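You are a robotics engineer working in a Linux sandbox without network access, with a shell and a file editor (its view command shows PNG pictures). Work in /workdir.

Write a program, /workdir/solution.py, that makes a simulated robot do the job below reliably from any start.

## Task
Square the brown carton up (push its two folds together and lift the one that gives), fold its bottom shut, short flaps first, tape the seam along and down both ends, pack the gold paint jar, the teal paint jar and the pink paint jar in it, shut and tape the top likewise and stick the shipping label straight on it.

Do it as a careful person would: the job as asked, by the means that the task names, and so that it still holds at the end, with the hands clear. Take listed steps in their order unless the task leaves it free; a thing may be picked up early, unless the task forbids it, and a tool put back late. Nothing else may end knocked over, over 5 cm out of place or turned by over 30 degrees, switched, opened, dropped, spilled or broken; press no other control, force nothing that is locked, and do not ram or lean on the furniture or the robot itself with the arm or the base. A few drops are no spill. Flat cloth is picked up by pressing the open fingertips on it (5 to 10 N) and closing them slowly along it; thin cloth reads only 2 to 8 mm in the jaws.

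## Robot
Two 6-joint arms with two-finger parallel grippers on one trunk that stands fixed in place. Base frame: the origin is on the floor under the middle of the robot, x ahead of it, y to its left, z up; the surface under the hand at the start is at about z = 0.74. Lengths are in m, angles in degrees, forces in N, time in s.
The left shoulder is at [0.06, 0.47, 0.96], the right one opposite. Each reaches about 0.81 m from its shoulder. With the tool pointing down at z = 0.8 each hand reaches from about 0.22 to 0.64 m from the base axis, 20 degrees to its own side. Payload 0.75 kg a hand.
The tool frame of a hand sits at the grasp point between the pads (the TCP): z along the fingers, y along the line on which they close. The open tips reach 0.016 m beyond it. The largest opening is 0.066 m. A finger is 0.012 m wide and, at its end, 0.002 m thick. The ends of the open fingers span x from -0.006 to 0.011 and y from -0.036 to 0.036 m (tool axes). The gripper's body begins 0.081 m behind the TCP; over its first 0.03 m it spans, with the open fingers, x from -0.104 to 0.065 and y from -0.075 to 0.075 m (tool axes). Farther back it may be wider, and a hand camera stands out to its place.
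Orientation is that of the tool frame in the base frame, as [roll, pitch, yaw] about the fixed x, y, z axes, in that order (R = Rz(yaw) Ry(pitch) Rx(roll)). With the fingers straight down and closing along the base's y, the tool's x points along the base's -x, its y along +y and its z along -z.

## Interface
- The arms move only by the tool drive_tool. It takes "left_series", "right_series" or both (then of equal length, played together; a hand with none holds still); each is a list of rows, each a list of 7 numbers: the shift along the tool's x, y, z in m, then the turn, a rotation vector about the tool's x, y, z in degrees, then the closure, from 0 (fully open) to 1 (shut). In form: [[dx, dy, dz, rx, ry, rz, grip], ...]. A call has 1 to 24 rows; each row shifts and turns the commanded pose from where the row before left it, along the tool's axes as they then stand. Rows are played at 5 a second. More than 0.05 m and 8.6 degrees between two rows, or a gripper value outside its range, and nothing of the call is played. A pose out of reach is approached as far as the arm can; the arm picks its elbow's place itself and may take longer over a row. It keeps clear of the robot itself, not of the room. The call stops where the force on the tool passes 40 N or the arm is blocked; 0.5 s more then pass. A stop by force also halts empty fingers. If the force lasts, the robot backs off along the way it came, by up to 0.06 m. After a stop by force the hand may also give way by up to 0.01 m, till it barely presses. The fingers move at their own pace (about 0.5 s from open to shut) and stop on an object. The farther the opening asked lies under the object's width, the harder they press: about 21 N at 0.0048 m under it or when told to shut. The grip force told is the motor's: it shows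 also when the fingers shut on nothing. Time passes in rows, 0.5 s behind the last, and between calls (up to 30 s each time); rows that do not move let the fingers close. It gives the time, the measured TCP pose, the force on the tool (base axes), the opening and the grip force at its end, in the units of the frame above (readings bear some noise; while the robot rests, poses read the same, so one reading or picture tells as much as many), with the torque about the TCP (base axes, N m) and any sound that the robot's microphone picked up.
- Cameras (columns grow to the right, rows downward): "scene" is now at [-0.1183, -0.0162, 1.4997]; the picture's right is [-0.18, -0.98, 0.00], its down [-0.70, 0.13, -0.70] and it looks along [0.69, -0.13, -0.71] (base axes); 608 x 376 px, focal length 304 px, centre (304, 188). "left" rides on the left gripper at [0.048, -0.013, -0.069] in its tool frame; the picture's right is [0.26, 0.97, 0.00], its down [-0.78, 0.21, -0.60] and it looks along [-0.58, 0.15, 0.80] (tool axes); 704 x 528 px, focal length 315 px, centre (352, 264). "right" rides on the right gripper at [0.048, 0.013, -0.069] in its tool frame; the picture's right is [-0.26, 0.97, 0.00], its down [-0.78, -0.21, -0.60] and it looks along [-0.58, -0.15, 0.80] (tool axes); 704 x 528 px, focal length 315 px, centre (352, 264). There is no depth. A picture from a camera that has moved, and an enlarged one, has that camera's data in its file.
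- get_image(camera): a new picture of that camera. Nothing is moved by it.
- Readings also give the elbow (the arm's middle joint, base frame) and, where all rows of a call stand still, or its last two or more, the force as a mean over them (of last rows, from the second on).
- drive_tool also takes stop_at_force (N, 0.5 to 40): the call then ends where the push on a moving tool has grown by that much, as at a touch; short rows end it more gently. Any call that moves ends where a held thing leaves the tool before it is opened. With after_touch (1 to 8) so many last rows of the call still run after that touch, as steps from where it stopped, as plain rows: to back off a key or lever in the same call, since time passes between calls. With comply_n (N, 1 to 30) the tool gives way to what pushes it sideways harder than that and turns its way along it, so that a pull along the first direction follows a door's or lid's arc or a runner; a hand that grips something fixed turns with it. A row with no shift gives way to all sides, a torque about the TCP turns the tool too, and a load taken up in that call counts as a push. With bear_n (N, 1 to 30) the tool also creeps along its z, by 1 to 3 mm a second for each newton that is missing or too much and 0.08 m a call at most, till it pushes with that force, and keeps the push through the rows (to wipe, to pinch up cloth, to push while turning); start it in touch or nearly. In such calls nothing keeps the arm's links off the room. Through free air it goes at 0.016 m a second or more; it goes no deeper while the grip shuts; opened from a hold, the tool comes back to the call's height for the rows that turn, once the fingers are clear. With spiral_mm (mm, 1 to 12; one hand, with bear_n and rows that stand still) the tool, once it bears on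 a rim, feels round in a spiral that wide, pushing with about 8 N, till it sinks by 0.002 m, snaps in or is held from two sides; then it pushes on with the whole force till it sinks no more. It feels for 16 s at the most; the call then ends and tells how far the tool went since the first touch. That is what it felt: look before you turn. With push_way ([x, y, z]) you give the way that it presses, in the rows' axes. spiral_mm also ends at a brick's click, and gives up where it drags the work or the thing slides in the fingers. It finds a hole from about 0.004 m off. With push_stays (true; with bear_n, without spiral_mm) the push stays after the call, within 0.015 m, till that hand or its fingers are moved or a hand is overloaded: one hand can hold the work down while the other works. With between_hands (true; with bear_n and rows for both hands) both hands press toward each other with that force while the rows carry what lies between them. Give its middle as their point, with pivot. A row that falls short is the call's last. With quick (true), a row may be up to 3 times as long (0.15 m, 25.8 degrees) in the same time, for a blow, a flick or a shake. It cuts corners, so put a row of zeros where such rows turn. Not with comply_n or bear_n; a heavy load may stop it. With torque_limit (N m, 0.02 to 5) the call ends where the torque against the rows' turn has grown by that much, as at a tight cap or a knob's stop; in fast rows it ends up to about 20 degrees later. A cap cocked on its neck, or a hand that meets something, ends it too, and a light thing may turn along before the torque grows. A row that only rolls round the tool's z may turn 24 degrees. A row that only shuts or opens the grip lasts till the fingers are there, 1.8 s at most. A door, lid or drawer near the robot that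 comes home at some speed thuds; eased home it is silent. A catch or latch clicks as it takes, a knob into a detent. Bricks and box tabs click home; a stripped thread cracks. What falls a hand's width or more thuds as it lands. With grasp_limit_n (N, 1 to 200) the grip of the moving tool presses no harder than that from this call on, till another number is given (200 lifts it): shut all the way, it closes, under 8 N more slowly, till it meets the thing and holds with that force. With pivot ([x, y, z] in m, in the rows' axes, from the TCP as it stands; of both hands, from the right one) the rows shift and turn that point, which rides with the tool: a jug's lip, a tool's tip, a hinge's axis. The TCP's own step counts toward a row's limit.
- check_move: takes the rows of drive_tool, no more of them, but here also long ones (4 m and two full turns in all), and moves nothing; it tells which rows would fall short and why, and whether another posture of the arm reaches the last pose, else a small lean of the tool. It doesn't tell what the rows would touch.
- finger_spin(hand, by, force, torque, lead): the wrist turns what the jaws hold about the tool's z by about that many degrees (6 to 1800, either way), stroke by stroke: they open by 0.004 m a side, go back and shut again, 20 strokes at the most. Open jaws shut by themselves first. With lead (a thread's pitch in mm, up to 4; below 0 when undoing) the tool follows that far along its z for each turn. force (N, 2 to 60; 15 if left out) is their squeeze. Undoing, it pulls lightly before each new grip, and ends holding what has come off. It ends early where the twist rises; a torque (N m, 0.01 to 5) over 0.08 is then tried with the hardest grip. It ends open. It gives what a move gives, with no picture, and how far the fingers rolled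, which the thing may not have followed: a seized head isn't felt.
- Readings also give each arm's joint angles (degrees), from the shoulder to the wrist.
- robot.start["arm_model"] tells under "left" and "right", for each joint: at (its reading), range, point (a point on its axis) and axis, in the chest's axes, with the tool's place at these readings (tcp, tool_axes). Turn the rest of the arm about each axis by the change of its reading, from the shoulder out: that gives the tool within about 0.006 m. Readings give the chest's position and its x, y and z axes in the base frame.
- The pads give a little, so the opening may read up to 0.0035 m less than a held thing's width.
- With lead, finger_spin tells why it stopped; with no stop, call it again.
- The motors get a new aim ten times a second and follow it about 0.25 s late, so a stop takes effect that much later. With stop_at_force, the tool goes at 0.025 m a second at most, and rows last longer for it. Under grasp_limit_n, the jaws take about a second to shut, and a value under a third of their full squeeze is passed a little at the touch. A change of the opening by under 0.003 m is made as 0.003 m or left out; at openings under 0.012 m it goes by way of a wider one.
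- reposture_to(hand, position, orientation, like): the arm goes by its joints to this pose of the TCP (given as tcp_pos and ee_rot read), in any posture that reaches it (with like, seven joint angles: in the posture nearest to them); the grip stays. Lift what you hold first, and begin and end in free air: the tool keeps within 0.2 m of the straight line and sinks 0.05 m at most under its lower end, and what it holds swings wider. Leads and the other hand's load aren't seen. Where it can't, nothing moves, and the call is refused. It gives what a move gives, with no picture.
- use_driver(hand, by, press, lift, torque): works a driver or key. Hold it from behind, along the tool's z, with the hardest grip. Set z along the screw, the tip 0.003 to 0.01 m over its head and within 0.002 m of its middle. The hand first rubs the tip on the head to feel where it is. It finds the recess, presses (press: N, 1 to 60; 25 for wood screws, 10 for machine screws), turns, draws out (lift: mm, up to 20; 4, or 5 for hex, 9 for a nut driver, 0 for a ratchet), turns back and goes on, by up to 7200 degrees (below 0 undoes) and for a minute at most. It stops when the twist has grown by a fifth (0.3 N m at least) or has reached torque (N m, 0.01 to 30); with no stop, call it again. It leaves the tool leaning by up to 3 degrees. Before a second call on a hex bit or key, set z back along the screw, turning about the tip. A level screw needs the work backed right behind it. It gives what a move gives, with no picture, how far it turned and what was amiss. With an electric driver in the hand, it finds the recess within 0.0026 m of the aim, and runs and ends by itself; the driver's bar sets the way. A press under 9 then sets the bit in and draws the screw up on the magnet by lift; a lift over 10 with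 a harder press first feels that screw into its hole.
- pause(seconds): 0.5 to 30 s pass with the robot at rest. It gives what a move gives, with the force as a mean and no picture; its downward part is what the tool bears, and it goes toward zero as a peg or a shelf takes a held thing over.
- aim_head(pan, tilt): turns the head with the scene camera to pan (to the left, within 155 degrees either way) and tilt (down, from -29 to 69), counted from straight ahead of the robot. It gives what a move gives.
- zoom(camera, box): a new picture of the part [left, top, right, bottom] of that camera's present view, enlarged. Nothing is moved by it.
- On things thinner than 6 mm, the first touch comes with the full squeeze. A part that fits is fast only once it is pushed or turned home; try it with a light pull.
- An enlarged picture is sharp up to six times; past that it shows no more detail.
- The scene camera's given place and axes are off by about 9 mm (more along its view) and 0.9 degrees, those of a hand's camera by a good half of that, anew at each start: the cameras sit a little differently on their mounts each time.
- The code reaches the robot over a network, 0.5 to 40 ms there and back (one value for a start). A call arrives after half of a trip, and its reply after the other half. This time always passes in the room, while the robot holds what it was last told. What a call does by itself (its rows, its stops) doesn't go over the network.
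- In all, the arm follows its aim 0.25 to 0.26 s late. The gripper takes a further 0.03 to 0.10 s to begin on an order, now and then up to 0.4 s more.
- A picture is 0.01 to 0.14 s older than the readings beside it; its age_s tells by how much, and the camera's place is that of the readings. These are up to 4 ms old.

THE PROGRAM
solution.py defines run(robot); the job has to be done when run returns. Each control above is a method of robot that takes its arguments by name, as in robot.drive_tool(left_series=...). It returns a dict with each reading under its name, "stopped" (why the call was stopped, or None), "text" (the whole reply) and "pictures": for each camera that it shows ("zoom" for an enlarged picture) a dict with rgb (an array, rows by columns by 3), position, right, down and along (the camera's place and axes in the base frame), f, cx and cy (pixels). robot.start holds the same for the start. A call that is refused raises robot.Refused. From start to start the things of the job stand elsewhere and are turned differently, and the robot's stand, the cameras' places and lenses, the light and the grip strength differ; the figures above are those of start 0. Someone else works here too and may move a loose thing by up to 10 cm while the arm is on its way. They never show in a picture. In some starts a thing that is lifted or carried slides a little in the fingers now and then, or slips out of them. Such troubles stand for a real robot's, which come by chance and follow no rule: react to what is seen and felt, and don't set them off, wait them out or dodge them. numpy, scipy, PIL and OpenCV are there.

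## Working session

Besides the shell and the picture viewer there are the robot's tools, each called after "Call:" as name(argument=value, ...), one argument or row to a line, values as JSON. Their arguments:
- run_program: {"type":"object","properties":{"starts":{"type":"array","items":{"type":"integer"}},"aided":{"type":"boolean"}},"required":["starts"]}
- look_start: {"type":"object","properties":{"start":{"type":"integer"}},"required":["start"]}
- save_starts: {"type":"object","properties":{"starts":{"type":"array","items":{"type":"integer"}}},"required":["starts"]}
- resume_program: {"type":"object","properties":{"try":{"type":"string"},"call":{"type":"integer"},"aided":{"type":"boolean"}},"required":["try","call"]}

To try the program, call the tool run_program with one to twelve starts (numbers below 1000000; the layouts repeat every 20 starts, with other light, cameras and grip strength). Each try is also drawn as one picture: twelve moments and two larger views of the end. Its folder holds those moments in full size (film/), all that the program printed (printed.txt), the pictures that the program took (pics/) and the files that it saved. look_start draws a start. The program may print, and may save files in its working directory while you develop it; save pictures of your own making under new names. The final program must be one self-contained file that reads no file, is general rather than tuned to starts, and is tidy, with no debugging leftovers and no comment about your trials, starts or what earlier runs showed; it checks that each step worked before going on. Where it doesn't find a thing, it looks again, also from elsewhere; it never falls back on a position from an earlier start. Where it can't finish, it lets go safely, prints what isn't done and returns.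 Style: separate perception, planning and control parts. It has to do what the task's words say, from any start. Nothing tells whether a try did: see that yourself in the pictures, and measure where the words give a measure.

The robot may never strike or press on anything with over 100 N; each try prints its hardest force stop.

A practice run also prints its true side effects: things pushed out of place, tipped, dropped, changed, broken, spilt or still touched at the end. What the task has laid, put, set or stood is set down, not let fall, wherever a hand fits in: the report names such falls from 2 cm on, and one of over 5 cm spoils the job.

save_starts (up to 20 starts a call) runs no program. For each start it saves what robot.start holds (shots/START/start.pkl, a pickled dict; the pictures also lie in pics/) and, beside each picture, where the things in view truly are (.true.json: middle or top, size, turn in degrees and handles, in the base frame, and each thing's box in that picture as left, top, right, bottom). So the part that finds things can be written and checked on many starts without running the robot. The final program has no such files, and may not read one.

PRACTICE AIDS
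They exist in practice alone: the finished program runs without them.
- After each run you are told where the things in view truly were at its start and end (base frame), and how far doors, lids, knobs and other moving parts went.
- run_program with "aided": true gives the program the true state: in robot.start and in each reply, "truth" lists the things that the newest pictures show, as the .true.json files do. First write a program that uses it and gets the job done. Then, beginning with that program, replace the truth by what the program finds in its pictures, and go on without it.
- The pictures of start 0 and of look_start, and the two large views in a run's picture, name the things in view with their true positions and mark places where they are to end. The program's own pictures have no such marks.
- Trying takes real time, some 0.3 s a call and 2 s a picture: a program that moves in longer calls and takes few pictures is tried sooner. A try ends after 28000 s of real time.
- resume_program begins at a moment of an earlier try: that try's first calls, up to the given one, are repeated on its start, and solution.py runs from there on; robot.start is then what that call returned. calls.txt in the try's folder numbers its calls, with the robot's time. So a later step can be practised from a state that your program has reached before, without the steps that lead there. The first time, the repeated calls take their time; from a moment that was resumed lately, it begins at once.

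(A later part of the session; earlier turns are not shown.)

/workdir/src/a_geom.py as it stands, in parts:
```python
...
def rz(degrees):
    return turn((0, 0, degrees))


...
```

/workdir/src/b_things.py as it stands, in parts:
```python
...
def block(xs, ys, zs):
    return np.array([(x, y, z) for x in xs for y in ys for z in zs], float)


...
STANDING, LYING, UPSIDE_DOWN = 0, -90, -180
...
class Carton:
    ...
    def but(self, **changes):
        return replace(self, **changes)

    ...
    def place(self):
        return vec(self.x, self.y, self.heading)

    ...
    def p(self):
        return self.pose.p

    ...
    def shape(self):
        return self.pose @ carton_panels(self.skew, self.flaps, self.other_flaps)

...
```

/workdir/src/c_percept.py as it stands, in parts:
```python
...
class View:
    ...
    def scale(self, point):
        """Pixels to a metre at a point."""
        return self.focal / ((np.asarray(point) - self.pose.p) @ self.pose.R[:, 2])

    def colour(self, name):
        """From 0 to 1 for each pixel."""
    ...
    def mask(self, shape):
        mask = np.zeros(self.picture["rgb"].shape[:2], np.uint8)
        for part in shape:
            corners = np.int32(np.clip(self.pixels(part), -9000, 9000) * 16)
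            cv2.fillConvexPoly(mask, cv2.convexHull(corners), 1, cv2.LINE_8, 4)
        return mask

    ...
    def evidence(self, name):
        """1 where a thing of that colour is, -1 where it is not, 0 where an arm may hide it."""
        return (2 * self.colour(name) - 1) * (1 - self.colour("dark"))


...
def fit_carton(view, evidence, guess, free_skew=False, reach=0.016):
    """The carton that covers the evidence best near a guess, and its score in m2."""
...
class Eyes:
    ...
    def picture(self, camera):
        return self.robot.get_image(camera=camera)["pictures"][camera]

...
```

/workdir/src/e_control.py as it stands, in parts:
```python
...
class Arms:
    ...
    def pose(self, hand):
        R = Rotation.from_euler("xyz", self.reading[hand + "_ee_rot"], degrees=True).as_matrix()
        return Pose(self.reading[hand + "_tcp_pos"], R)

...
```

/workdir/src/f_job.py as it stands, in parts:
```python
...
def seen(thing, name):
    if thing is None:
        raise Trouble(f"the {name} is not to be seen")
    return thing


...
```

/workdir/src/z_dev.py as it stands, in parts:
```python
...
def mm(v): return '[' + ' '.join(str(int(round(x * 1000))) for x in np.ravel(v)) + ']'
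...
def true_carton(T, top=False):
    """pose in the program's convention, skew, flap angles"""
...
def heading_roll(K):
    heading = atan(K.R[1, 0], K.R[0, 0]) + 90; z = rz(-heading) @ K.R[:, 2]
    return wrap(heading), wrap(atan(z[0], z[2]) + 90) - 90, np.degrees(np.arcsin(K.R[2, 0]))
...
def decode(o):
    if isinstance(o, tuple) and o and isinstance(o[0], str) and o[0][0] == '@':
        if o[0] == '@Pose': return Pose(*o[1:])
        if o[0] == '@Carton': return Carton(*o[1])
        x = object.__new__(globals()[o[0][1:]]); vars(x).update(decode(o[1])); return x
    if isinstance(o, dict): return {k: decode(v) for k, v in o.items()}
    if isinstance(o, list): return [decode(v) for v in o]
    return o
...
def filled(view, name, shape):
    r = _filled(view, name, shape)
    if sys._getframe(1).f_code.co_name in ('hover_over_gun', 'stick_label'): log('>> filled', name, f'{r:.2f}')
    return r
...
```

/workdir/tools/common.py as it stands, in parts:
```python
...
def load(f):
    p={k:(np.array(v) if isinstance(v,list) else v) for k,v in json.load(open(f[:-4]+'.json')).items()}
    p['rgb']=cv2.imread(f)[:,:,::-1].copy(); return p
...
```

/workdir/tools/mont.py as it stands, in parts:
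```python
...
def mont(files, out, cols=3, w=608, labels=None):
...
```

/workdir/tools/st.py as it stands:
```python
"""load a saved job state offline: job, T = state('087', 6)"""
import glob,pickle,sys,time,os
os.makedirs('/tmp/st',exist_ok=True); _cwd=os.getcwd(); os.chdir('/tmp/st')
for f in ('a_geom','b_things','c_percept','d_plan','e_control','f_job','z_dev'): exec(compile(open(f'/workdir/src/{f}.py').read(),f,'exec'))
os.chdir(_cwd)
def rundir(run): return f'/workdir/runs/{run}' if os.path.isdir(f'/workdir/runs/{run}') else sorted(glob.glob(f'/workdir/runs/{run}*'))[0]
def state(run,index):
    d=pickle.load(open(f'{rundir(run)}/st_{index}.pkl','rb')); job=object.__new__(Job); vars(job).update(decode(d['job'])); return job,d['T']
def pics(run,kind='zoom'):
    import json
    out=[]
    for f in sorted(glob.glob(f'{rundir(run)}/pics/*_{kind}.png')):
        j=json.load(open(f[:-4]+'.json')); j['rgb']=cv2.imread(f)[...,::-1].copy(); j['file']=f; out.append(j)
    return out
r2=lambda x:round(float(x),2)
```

```bash
cd /workdir && cat > /tmp/q4.py <<'EOF'
exec(open('/workdir/tools/st.py').read())
out=[]
for run,ns in (('102_start25',(297,298,299)),('102_start22',(154,155,156)),('102_start21',(57,58,59,60))):
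    S=pickle.load(open(rundir(run)+'/seen.pkl','rb'))
    for s in S:
        if s['n'] not in ns: continue
        v=decode(s['view']); g=decode(s['guess']); ev=v.evidence('brown'); im=v.picture['rgb'].copy()
        for roll,col in ((g.roll,(0,255,0)),({-90:-180,0:-90}[g.roll],(255,0,0))):
            c,sc=fit_carton(v,ev,g.but(roll=roll),g.may_shear); m=v.mask(c.shape)
            around = v.mask(c.p + 1.2 * (c.shape - c.p)) - m
            print(run,s['n'],roll,mm(c.place[:2]),r2(c.heading),r2(c.skew),'score',round(sc,4),'raw',round(sc*v.scale(g.pose.p)**2),'filled',r2(filled(v,'brown',c.shape)),'around',r2(cv2.mean(v.colour('card'),around)[0]))
            cv2.drawContours(im,cv2.findContours(m,cv2.RETR_LIST,cv2.CHAIN_APPROX_SIMPLE)[0],-1,col,1)
        out.append(im)
sys.path.insert(0,'tools'); from mont import mont
mont([o[...,::-1].copy() for o in out[:4]],'/tmp/m.png',2,608)
EOF
python3 /tmp/q4.py
```

```text
102_start25 299 -90 [455 -39] 7.75 -3.38 score 0.0534 raw 25729 filled 0.99 around 0.05
102_start25 299 -180 [410 -42] 9.25 -3.38 score 0.0499 raw 24077 filled 0.98 around 0.02
102_start22 155 0 [290 51] 21.25 33.25 score 0.06 raw 28167 filled 0.98 around 0.03
102_start22 155 -90 [347 90] -8.75 29.5 score 0.0602 raw 28254 filled 0.95 around 0.16
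102_start21 58 -90 [110 -82] 0.0 88.0 score 0.0001 raw 69 filled 0.93 around 0.0
102_start21 58 -180 [297 -274] -3.38 88.0 score 0.0453 raw 21700 filled 0.89 around 0.19
102_start21 60 -90 [113 -292] 0.0 88.0 score 0.0011 raw 432 filled 0.95 around 0.03
102_start21 60 -180 [542 -100] 0.0 88.0 score 0.0 raw 0 filled 0.0 around 0.0
```

View /tmp/m.png

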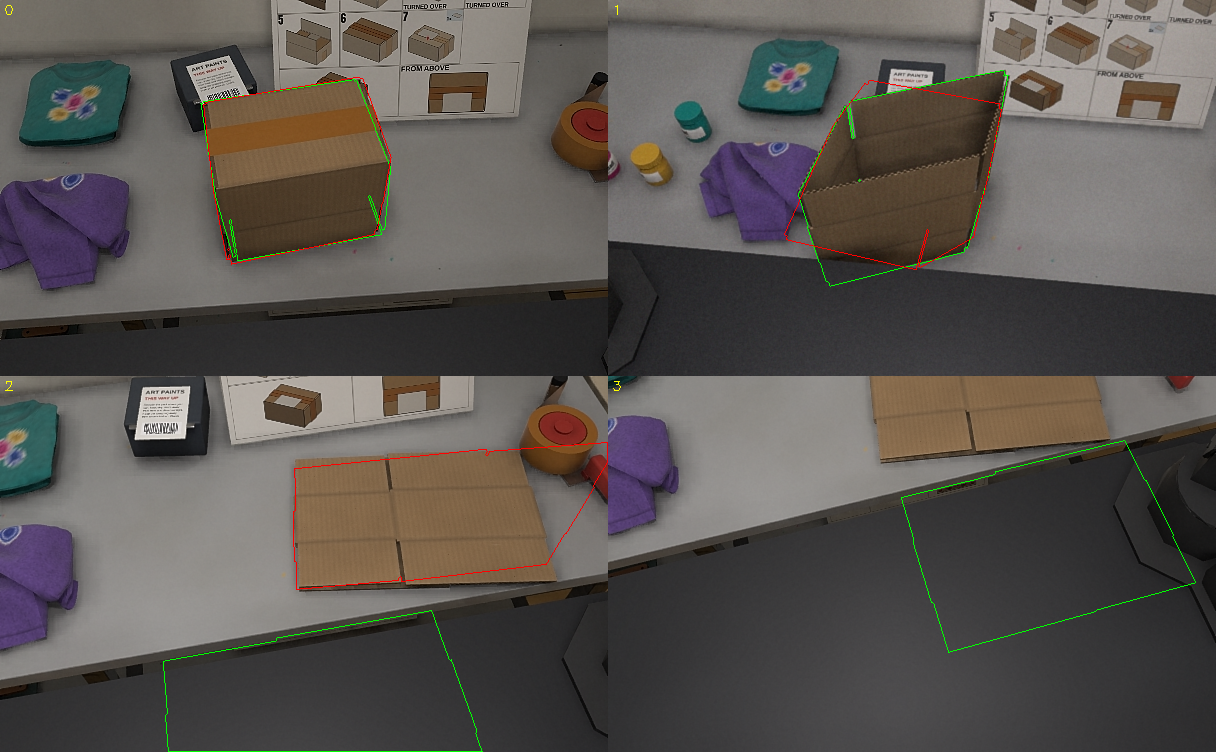

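```bash
cd /workdir && cat > /tmp/q5.py <<'EOF'
exec(open('/workdir/tools/st.py').read())
import collections
for run in [f'102_start{s}' for s in range(20,30)]:
    S=pickle.load(open(rundir(run)+'/seen.pkl','rb')); rows=collections.defaultdict(list)
    for s in S:
        c=decode(s['found'])
        if c is None or c.skew>80: continue
        v=decode(s['view']); v.colour('card'); val=v.hsv[2]
        t=true_carton(s['T'],not c.is_tube)
        if not t: continue
        roll=round(heading_roll(t[0])[1]/90)*90
        top=c.shape.reshape(-1,3); z=top[:,2].max()
        mid=c.p.copy(); mid[2]=z
        if c.roll==LYING: mid=top[top[:,2]>z-.006].mean(0)
        m=v.mask([mid+block((-.05,.05),(-.06,.06),(0,))@rz(c.heading).T])>0
        rows[(roll,c.flaps[1],'tube' if c.is_tube else 'box')].append((r2(np.quantile(val[m],.3)),r2(v.colour('tape')[m].mean())))
    print(run[-2:],{k:(min(x[0] for x in r),max(x[0] for x in r),max(x[1] for x in r)) for k,r in rows.items()})
EOF
python3 /tmp/q5.py | tr -d "'"
```

```text
20 {(-90, 0, tube): (1.01, 1.03, 0.0), (0, 0, tube): (0.23, 0.43, 0.18)}
21 {}
22 {(-90, 0, tube): (1.01, 1.01, 0.0), (0, 0, tube): (0.56, 0.56, 0.0)}
23 {(-90, 0, tube): (0.96, 0.96, 0.0), (0, 0, tube): (0.43, 0.52, 0.01), (0, 90, tube): (0.37, 0.37, 0.0), (0, 45, tube): (0.69, 0.71, 0.0)}
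24 {(-90, 0, tube): (1.0, 1.0, 0.0), (0, 0, tube): (0.49, 0.56, 0.0), (0, 90, tube): (0.37, 0.37, 0.0), (0, 45, tube): (1.05, 1.05, 0.43), (-180, 0, box): (1.08, 1.08, 0.45), (-90, 0, box): (1.04, 1.05, 0.0), (0, 0, box): (0.53, 0.6, 0.01), (0, 90, box): (0.34, 1.05, 0.45)}
25 {(-90, 0, tube): (1.0, 1.0, 0.0), (0, 0, tube): (0.53, 0.59, 0.0), (0, 90, tube): (0.36, 1.1, 0.46), (-180, 0, box): (1.09, 1.1, 0.48)}
26 {(-90, 0, tube): (1.01, 1.01, 0.0), (0, 0, tube): (0.52, 0.58, 0.01), (0, 90, tube): (0.37, 0.56, 0.0), (0, 45, tube): (0.73, 0.74, 0.0)}
27 {(-90, 0, tube): (1.01, 1.02, 0.0), (0, 0, tube): (0.55, 0.62, 0.01), (0, 90, tube): (0.33, 1.1, 0.45), (-180, 0, box): (1.1, 1.1, 0.45), (-90, 0, box): (1.09, 1.09, 0.0), (0, 0, box): (0.54, 0.67, 0.01), (0, 90, box): (0.29, 1.08, 0.45)}
28 {(-90, 0, tube): (0.98, 0.99, 0.0), (0, 0, tube): (0.46, 0.55, 0.02), (0, 90, tube): (0.28, 0.35, 0.0), (0, 45, tube): (0.77, 0.78, 0.0)}
29 {(-90, 0, tube): (0.98, 0.99, 0.0), (0, 0, tube): (0.51, 0.6, 0.0), (0, 90, tube): (0.4, 1.07, 0.46), (0, 45, tube): (0.68, 0.68, 0.01)}
```

```bash
cd /workdir && wc -l src/* && ls runs | tail -15
```

```text
   183 src/a_geom.py
   149 src/b_things.py
   371 src/c_percept.py
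   488 src/d_plan.py
   213 src/e_control.py
   563 src/f_job.py
   159 src/z_dev.py
  2126 total
099_start27
099_start28
099_start29
100_start25
101_start25
102_start20
102_start21
102_start22
102_start23
102_start24
102_start25
102_start26
102_start27
102_start28
102_start29
```

```bash
cd /workdir && cat src/a_geom* src/b_things*
```

```text
import re
from dataclasses import dataclass, replace
from functools import cached_property, lru_cache

import cv2
import numpy as np
from scipy import ndimage, optimize
from scipy.spatial.transform import Rotation

# =====================================================================================================
# Geometry
# =====================================================================================================

UP = np.array([0.0, 0.0, 1.0])


def vec(*parts):
    return np.array(parts, float)


def sin(degrees):
    return np.sin(np.radians(degrees))


def cos(degrees):
    return np.cos(np.radians(degrees))


def atan(y, x):
    return np.degrees(np.arctan2(y, x))


def norm(v):
    return float(np.linalg.norm(v))


def unit(v):
    return np.asarray(v, float) / norm(v)


def wrap(degrees, period=360):
    return (degrees + period / 2) % period - period / 2


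def turn(rotation_vector):
    """Rotation matrix of a rotation vector in degrees."""
    return cv2.Rodrigues(np.radians(np.asarray(rotation_vector, float)))[0]


def turn_of(matrix):
    return np.degrees(Rotation.from_matrix(matrix).as_rotvec())


def rx(degrees):
    return turn((degrees, 0, 0))


def ry(degrees):
    return turn((0, degrees, 0))


def rz(degrees):
    return turn((0, 0, degrees))


def axes(z, y=None, x=None):
    """Axes with the given z, and with y or x as near to the given one as that allows."""
    z = unit(z)
    if y is None:
        y = np.cross(z, x)
    x = unit(np.cross(y, z))
    return np.column_stack([x, np.cross(z, x), z])


class Pose:
    """A place and axes; also a frame in which points and other poses are given."""

    def __init__(self, p, R=np.eye(3)):
        self.p, self.R = np.array(p, float), np.array(R, float)

    def __matmul__(self, other):
        if isinstance(other, Pose):
            return Pose(self @ other.p, self.R @ other.R)
        return self.p + np.asarray(other, float) @ self.R.T

    def inverse(self):
        return Pose(-self.R.T @ self.p, self.R.T)

    def shifted(self, *shift):
        return Pose(self.p + np.ravel(shift), self.R)

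    def toward(self, other, share):
        return Pose(self.p + share * (other.p - self.p), self.R @ turn(share * turn_of(self.R.T @ other.R)))

    @property
    def yaw(self):
        return atan(self.R[1, 0], self.R[0, 0])


# ----- the arms ---------------------------------------------------------------------------------------

HANDS = ("left", "right")
SIDE = {"left": 1, "right": -1}
UPPER_ARM, FOREARM, HAND, ELBOW_OFFSET = 0.3059, 0.3, 0.1997, 11.31
FULL_OPENING = 0.066
JOINT_RANGE = np.array([[-175, 175], [-104, 70], [2, 178], [-175, 175], [-105, 126], [-175, 175]], float)


def shoulder(hand):
    return vec(0.06, 0.47 * SIDE[hand], 0.96)


def tool_at(hand, joints):
    """Forward kinematics."""
    swing, lift, elbow, twist, bend, roll = joints
    s = -SIDE[hand]
    forearm = rz(s * swing) @ ry(lift + elbow - 90)
    wrist = shoulder(hand) + rz(s * swing) @ ry(lift + ELBOW_OFFSET) @ UP * UPPER_ARM + forearm[:, 0] * FOREARM
    R = forearm @ rx(s * twist) @ ry(bend) @ rx(s * roll) @ ry(90)
    return Pose(wrist + R[:, 2] * HAND, R)


def joints_for(hand, pose):
    """Inverse kinematics with the elbow up and the wrist bent forward, for a pose within reach."""
    s = -SIDE[hand]
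    wrist = pose.p - pose.R[:, 2] * HAND - shoulder(hand)
    swing, out, reach = atan(wrist[1], wrist[0]), norm(wrist[:2]), norm(wrist)
    inner = np.degrees(np.arccos((UPPER_ARM ** 2 + reach ** 2 - FOREARM ** 2) / (2 * UPPER_ARM * reach)))
    lean = atan(out, wrist[2]) - inner
    pitch = atan(UPPER_ARM * cos(lean) - wrist[2], out - UPPER_ARM * sin(lean))
    M = (rz(swing) @ ry(pitch)).T @ pose.R @ ry(-90)
    bend = np.degrees(np.arccos(np.clip(M[0, 0], -1, 1)))
    lift = lean - ELBOW_OFFSET
    return vec(s * swing, lift, pitch + 90 - lift, s * atan(M[1, 0], -M[2, 0]), bend, s * atan(M[0, 1], M[0, 2]))


def within_reach(hand, pose):
    """The pose itself, or the nearest one with the same axes that the arm reaches."""
    wrist = pose @ (0, 0, -HAND) - shoulder(hand)
    return pose.shifted(unit(wrist) * np.clip(norm(wrist), 0.06, UPPER_ARM + FOREARM - 0.006) - wrist)


def flip_wrist(joints):
    """The other posture of the wrist for the same pose."""
    return wrap(joints * vec(1, 1, 1, 1, -1, 1) + vec(0, 0, 0, 180, 0, 180))


def joints_near(hand, pose, like):
    joints = joints_for(hand, within_reach(hand, pose))
    return min((joints, flip_wrist(joints)), key=lambda option: norm(option - like))


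def between(poses, step=0.02, swing=5.0):
    """The poses with more of them in between."""
    path = [poses[0]]
    for first, second in zip(poses, poses[1:]):
        way = first.inverse() @ second
        count = int(np.ceil(max(norm(way.p) / step, norm(turn_of(way.R)) / swing, 1e-9)))
        path += [first.toward(second, (k + 1) / count) for k in range(count)]
    return path


def wrist_travel(hand, first, second):
    """Degrees that the forearm would twist between two poses at its fastest pace; it whirls near a straight wrist."""
    twists = [joints_for(hand, within_reach(hand, first.toward(second, k / 4)))[3] for k in range(5)]
    return 4 * np.abs(wrap(np.diff(twists), 180)).max()


def postures(hand, poses):
    """The joints along the poses, for each of the wrist's two postures; the arm keeps the one that it begins in."""
    joints = np.array([joints_for(hand, within_reach(hand, pose)) for pose in poses])
    return [np.unwrap(each, period=360, axis=0) for each in (joints, flip_wrist(joints))]


def joint_spare(joints):
    """Degrees to the nearest joint limit."""
    return float(np.minimum(joints - JOINT_RANGE[:, 0], JOINT_RANGE[:, 1] - joints).min())


def least_bend(joints):
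    """Degrees by which the wrist stays bent on its way through the joints; near straight, the forearm whirls."""
    bends = joints[:, 4] * np.exp(1j * np.radians(joints[:, 3]))
    return float(np.abs(np.interp(np.linspace(0, len(bends) - 1, 12 * len(bends)), range(len(bends)), bends)).min())
# ----- the things -------------------------------------------------------------------------------------
# A shape is a list of convex parts, each an array of its corners.

TABLE = 0.74
PLATE_FRONT, PLATE_REAR, PLATE_SIDE, PLATE_TOP = 0.18, -0.24, 0.605, 0.83
JARS = ("gold", "teal", "pink")
JAR_RADIUS, JAR_HEIGHT = 0.024, 0.064
LENGTH, WIDTH, DEPTH, FLAP, CARD = 0.22, 0.15, 0.096, 0.075, 0.0035
LABEL_LENGTH, LABEL_WIDTH, FEEDER_TOP = 0.114, 0.076, 0.815


def block(xs, ys, zs):
    return np.array([(x, y, z) for x in xs for y in ys for z in zs], float)


def cylinder(x, y, radius, zs):
    return np.array([(x + radius * cos(a), y + radius * sin(a), z) for a in range(0, 360, 15) for z in zs])


def placed(pose, shape):
    return [pose @ part for part in shape]


def on_table(x, y, yaw=0.0, height=0.0):
    return Pose((x, y, TABLE + height), rz(yaw))


JAR = [cylinder(0, 0, 0.0238, (0.003, 0.043)), cylinder(0, 0, 0.0225, (0.05, JAR_HEIGHT))]
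LABEL = [block((-LABEL_LENGTH / 2, LABEL_LENGTH / 2), (-LABEL_WIDTH / 2, LABEL_WIDTH / 2), (0,))]
FEEDER = [block((-0.034, 0.086), (-0.06, 0.06), (TABLE - FEEDER_TOP, 0)), *LABEL]
LEAFLET = [np.array([(x, y, z) for x, z in ((0, 0), (0.134, 0.265)) for y in (-0.21, 0.21)])]
LEAFLET_BULK = [block((0.134 * k / 10, 0.19), (-0.21, 0.21), (0, 0.265 * (k + 0.5) / 10)) for k in range(10)]
PLATE = [block((PLATE_REAR, PLATE_FRONT), (-PLATE_SIDE, PLATE_SIDE), (PLATE_TOP - 0.03, PLATE_TOP))]

# The tape gun's frame: from the middle of the roller, x toward the nose, z up as the gun lies on the table.
GUN_AXIS_HEIGHT = 0.029
GUN_ROLL = [cylinder(-0.108, 0.06, 0.054, (-0.023, 0.025))]
GUN_RED = [cylinder(-0.108, 0.06, 0.037, (0.026,)), block((-0.291, -0.166), (0.0235, 0.0435), (-0.017, 0.017))]
GUN_STRIP = [cylinder(0, 0, 0.012, (-0.023, 0.025)),
             np.array([(x, y, z) for x, y in ((-0.064, 0.091), (-0.01, -0.007)) for z in (-0.023, 0.025)])]
GUN = GUN_ROLL + GUN_RED + GUN_STRIP


def handle_grip(pitch, along, across, up):
    """The tool in the gun's frame."""
    return Pose((along, across, up), axes((sin(pitch), 0, -cos(pitch)), y=(0, -1, 0)))


# The gun is taken at 35 degrees. It may swing down in the jaws, at most till it rests against the hand.
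TAKING_GRIP, SWUNG_GRIP = handle_grip(35, -0.195, 0.0315, -0.006), handle_grip(49, -0.206, 0.035, -0.008)

# How far the short and the long flaps of one end are folded in.
FLAPS_OPEN, SHORTS_IN, HALF_SHUT, FLAPS_SHUT = (0, 0), (93, 0), (93, 45), (93, 90)
STANDING, LYING, UPSIDE_DOWN = 0, -90, -180
FLAT_SKEW = 88.0


def wall_frame(kind, side, skew):
    """The middle of a wall's inner face, y outward. Side 1 is the left short wall and the far long one."""
    if kind == "short":
        return Pose((-side * LENGTH / 2, 0, 0), rz(90 * side - skew))
    return Pose(side * WIDTH / 2 * vec(sin(skew), cos(skew), 0), rz(90 - 90 * side))


HINGE_HEIGHT = {"short": DEPTH / 2 - 0.004, "long": DEPTH / 2}


@lru_cache(maxsize=64)
def carton_panels(skew, flaps, other_flaps):
    panels = []
    for index, (kind, span) in enumerate((("short", WIDTH), ("long", LENGTH))):
        flap = block((0.0025 - span / 2, span / 2 - 0.0025), (0, CARD), (0, FLAP))
        parts = [block((-span / 2, span / 2), (0, CARD), (-DEPTH / 2, DEPTH / 2))]
        parts += [(Pose((0, 0, HINGE_HEIGHT[kind]), rx(angles[index])) @ flap) * (1, 1, end)
                  for end, angles in ((1, flaps), (-1, other_flaps))]
        panels += [wall_frame(kind, side, skew) @ part for side in (1, -1) for part in parts]
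    return np.array(panels)


@dataclass(frozen=True)
class Carton:
    """The carton, resting on the table.

    Its frame lies in its middle, with x along the seam toward the right hand and z toward the end that is worked on.
    That end is up while it stands and toward the robot while it lies. Skew is how far it is from square.
    """

    x: float
    y: float
    heading: float = 0.0
    roll: float = STANDING
    skew: float = 0.0
    flaps: tuple = FLAPS_OPEN
    other_flaps: tuple = FLAPS_OPEN

    def but(self, **changes):
        return replace(self, **changes)

    def at(self, place):
        return self.but(x=place[0], y=place[1], heading=place[2])

    def toward(self, other, share):
        return self.but(**{name: getattr(self, name) + share * (getattr(other, name) - getattr(self, name))
                           for name in ("x", "y", "heading", "roll", "skew")})

    @property
    def is_tube(self):
        """Whether the end that is not worked on is still open."""
        return self.other_flaps == FLAPS_OPEN

    @property
    def may_shear(self):
        """It does unless it lies flat or an end is shut."""
        return self.skew != FLAT_SKEW and FLAPS_SHUT not in (self.flaps, self.other_flaps)

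    @property
    def place(self):
        return vec(self.x, self.y, self.heading)

    @property
    def p(self):
        return self.pose.p

    @cached_property
    def pose(self):
        R = rz(self.heading) @ ry(self.roll) @ rz(-90)
        return Pose((self.x, self.y, TABLE - (carton_panels(self.skew, self.flaps, self.other_flaps) @ R[2]).min()), R)

    @property
    def shape(self):
        return self.pose @ carton_panels(self.skew, self.flaps, self.other_flaps)

    @property
    def rim(self):
        return self.pose @ Pose((0, 0, DEPTH / 2))

    def hinge(self, kind, hand):
        """On the crease of the flap that this hand works: y outward, z along the open flap."""
        return self.pose @ wall_frame(kind, SIDE[hand], self.skew) @ Pose((0, CARD / 2, HINGE_HEIGHT[kind]))

    @property
    def floor(self):
        """While it lies: on the table under the middle of its lower wall, x away from the robot."""
        return on_table(self.x, self.y, self.heading) @ Pose((0, WIDTH / 2 * sin(self.skew), 0))

    def skewed(self, skew):
        """While it lies: with another skew and the lower wall left in its place."""
        x, y, _ = self.floor @ (0, -WIDTH / 2 * sin(skew), 0)
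        return self.but(x=x, y=y, skew=skew)
```

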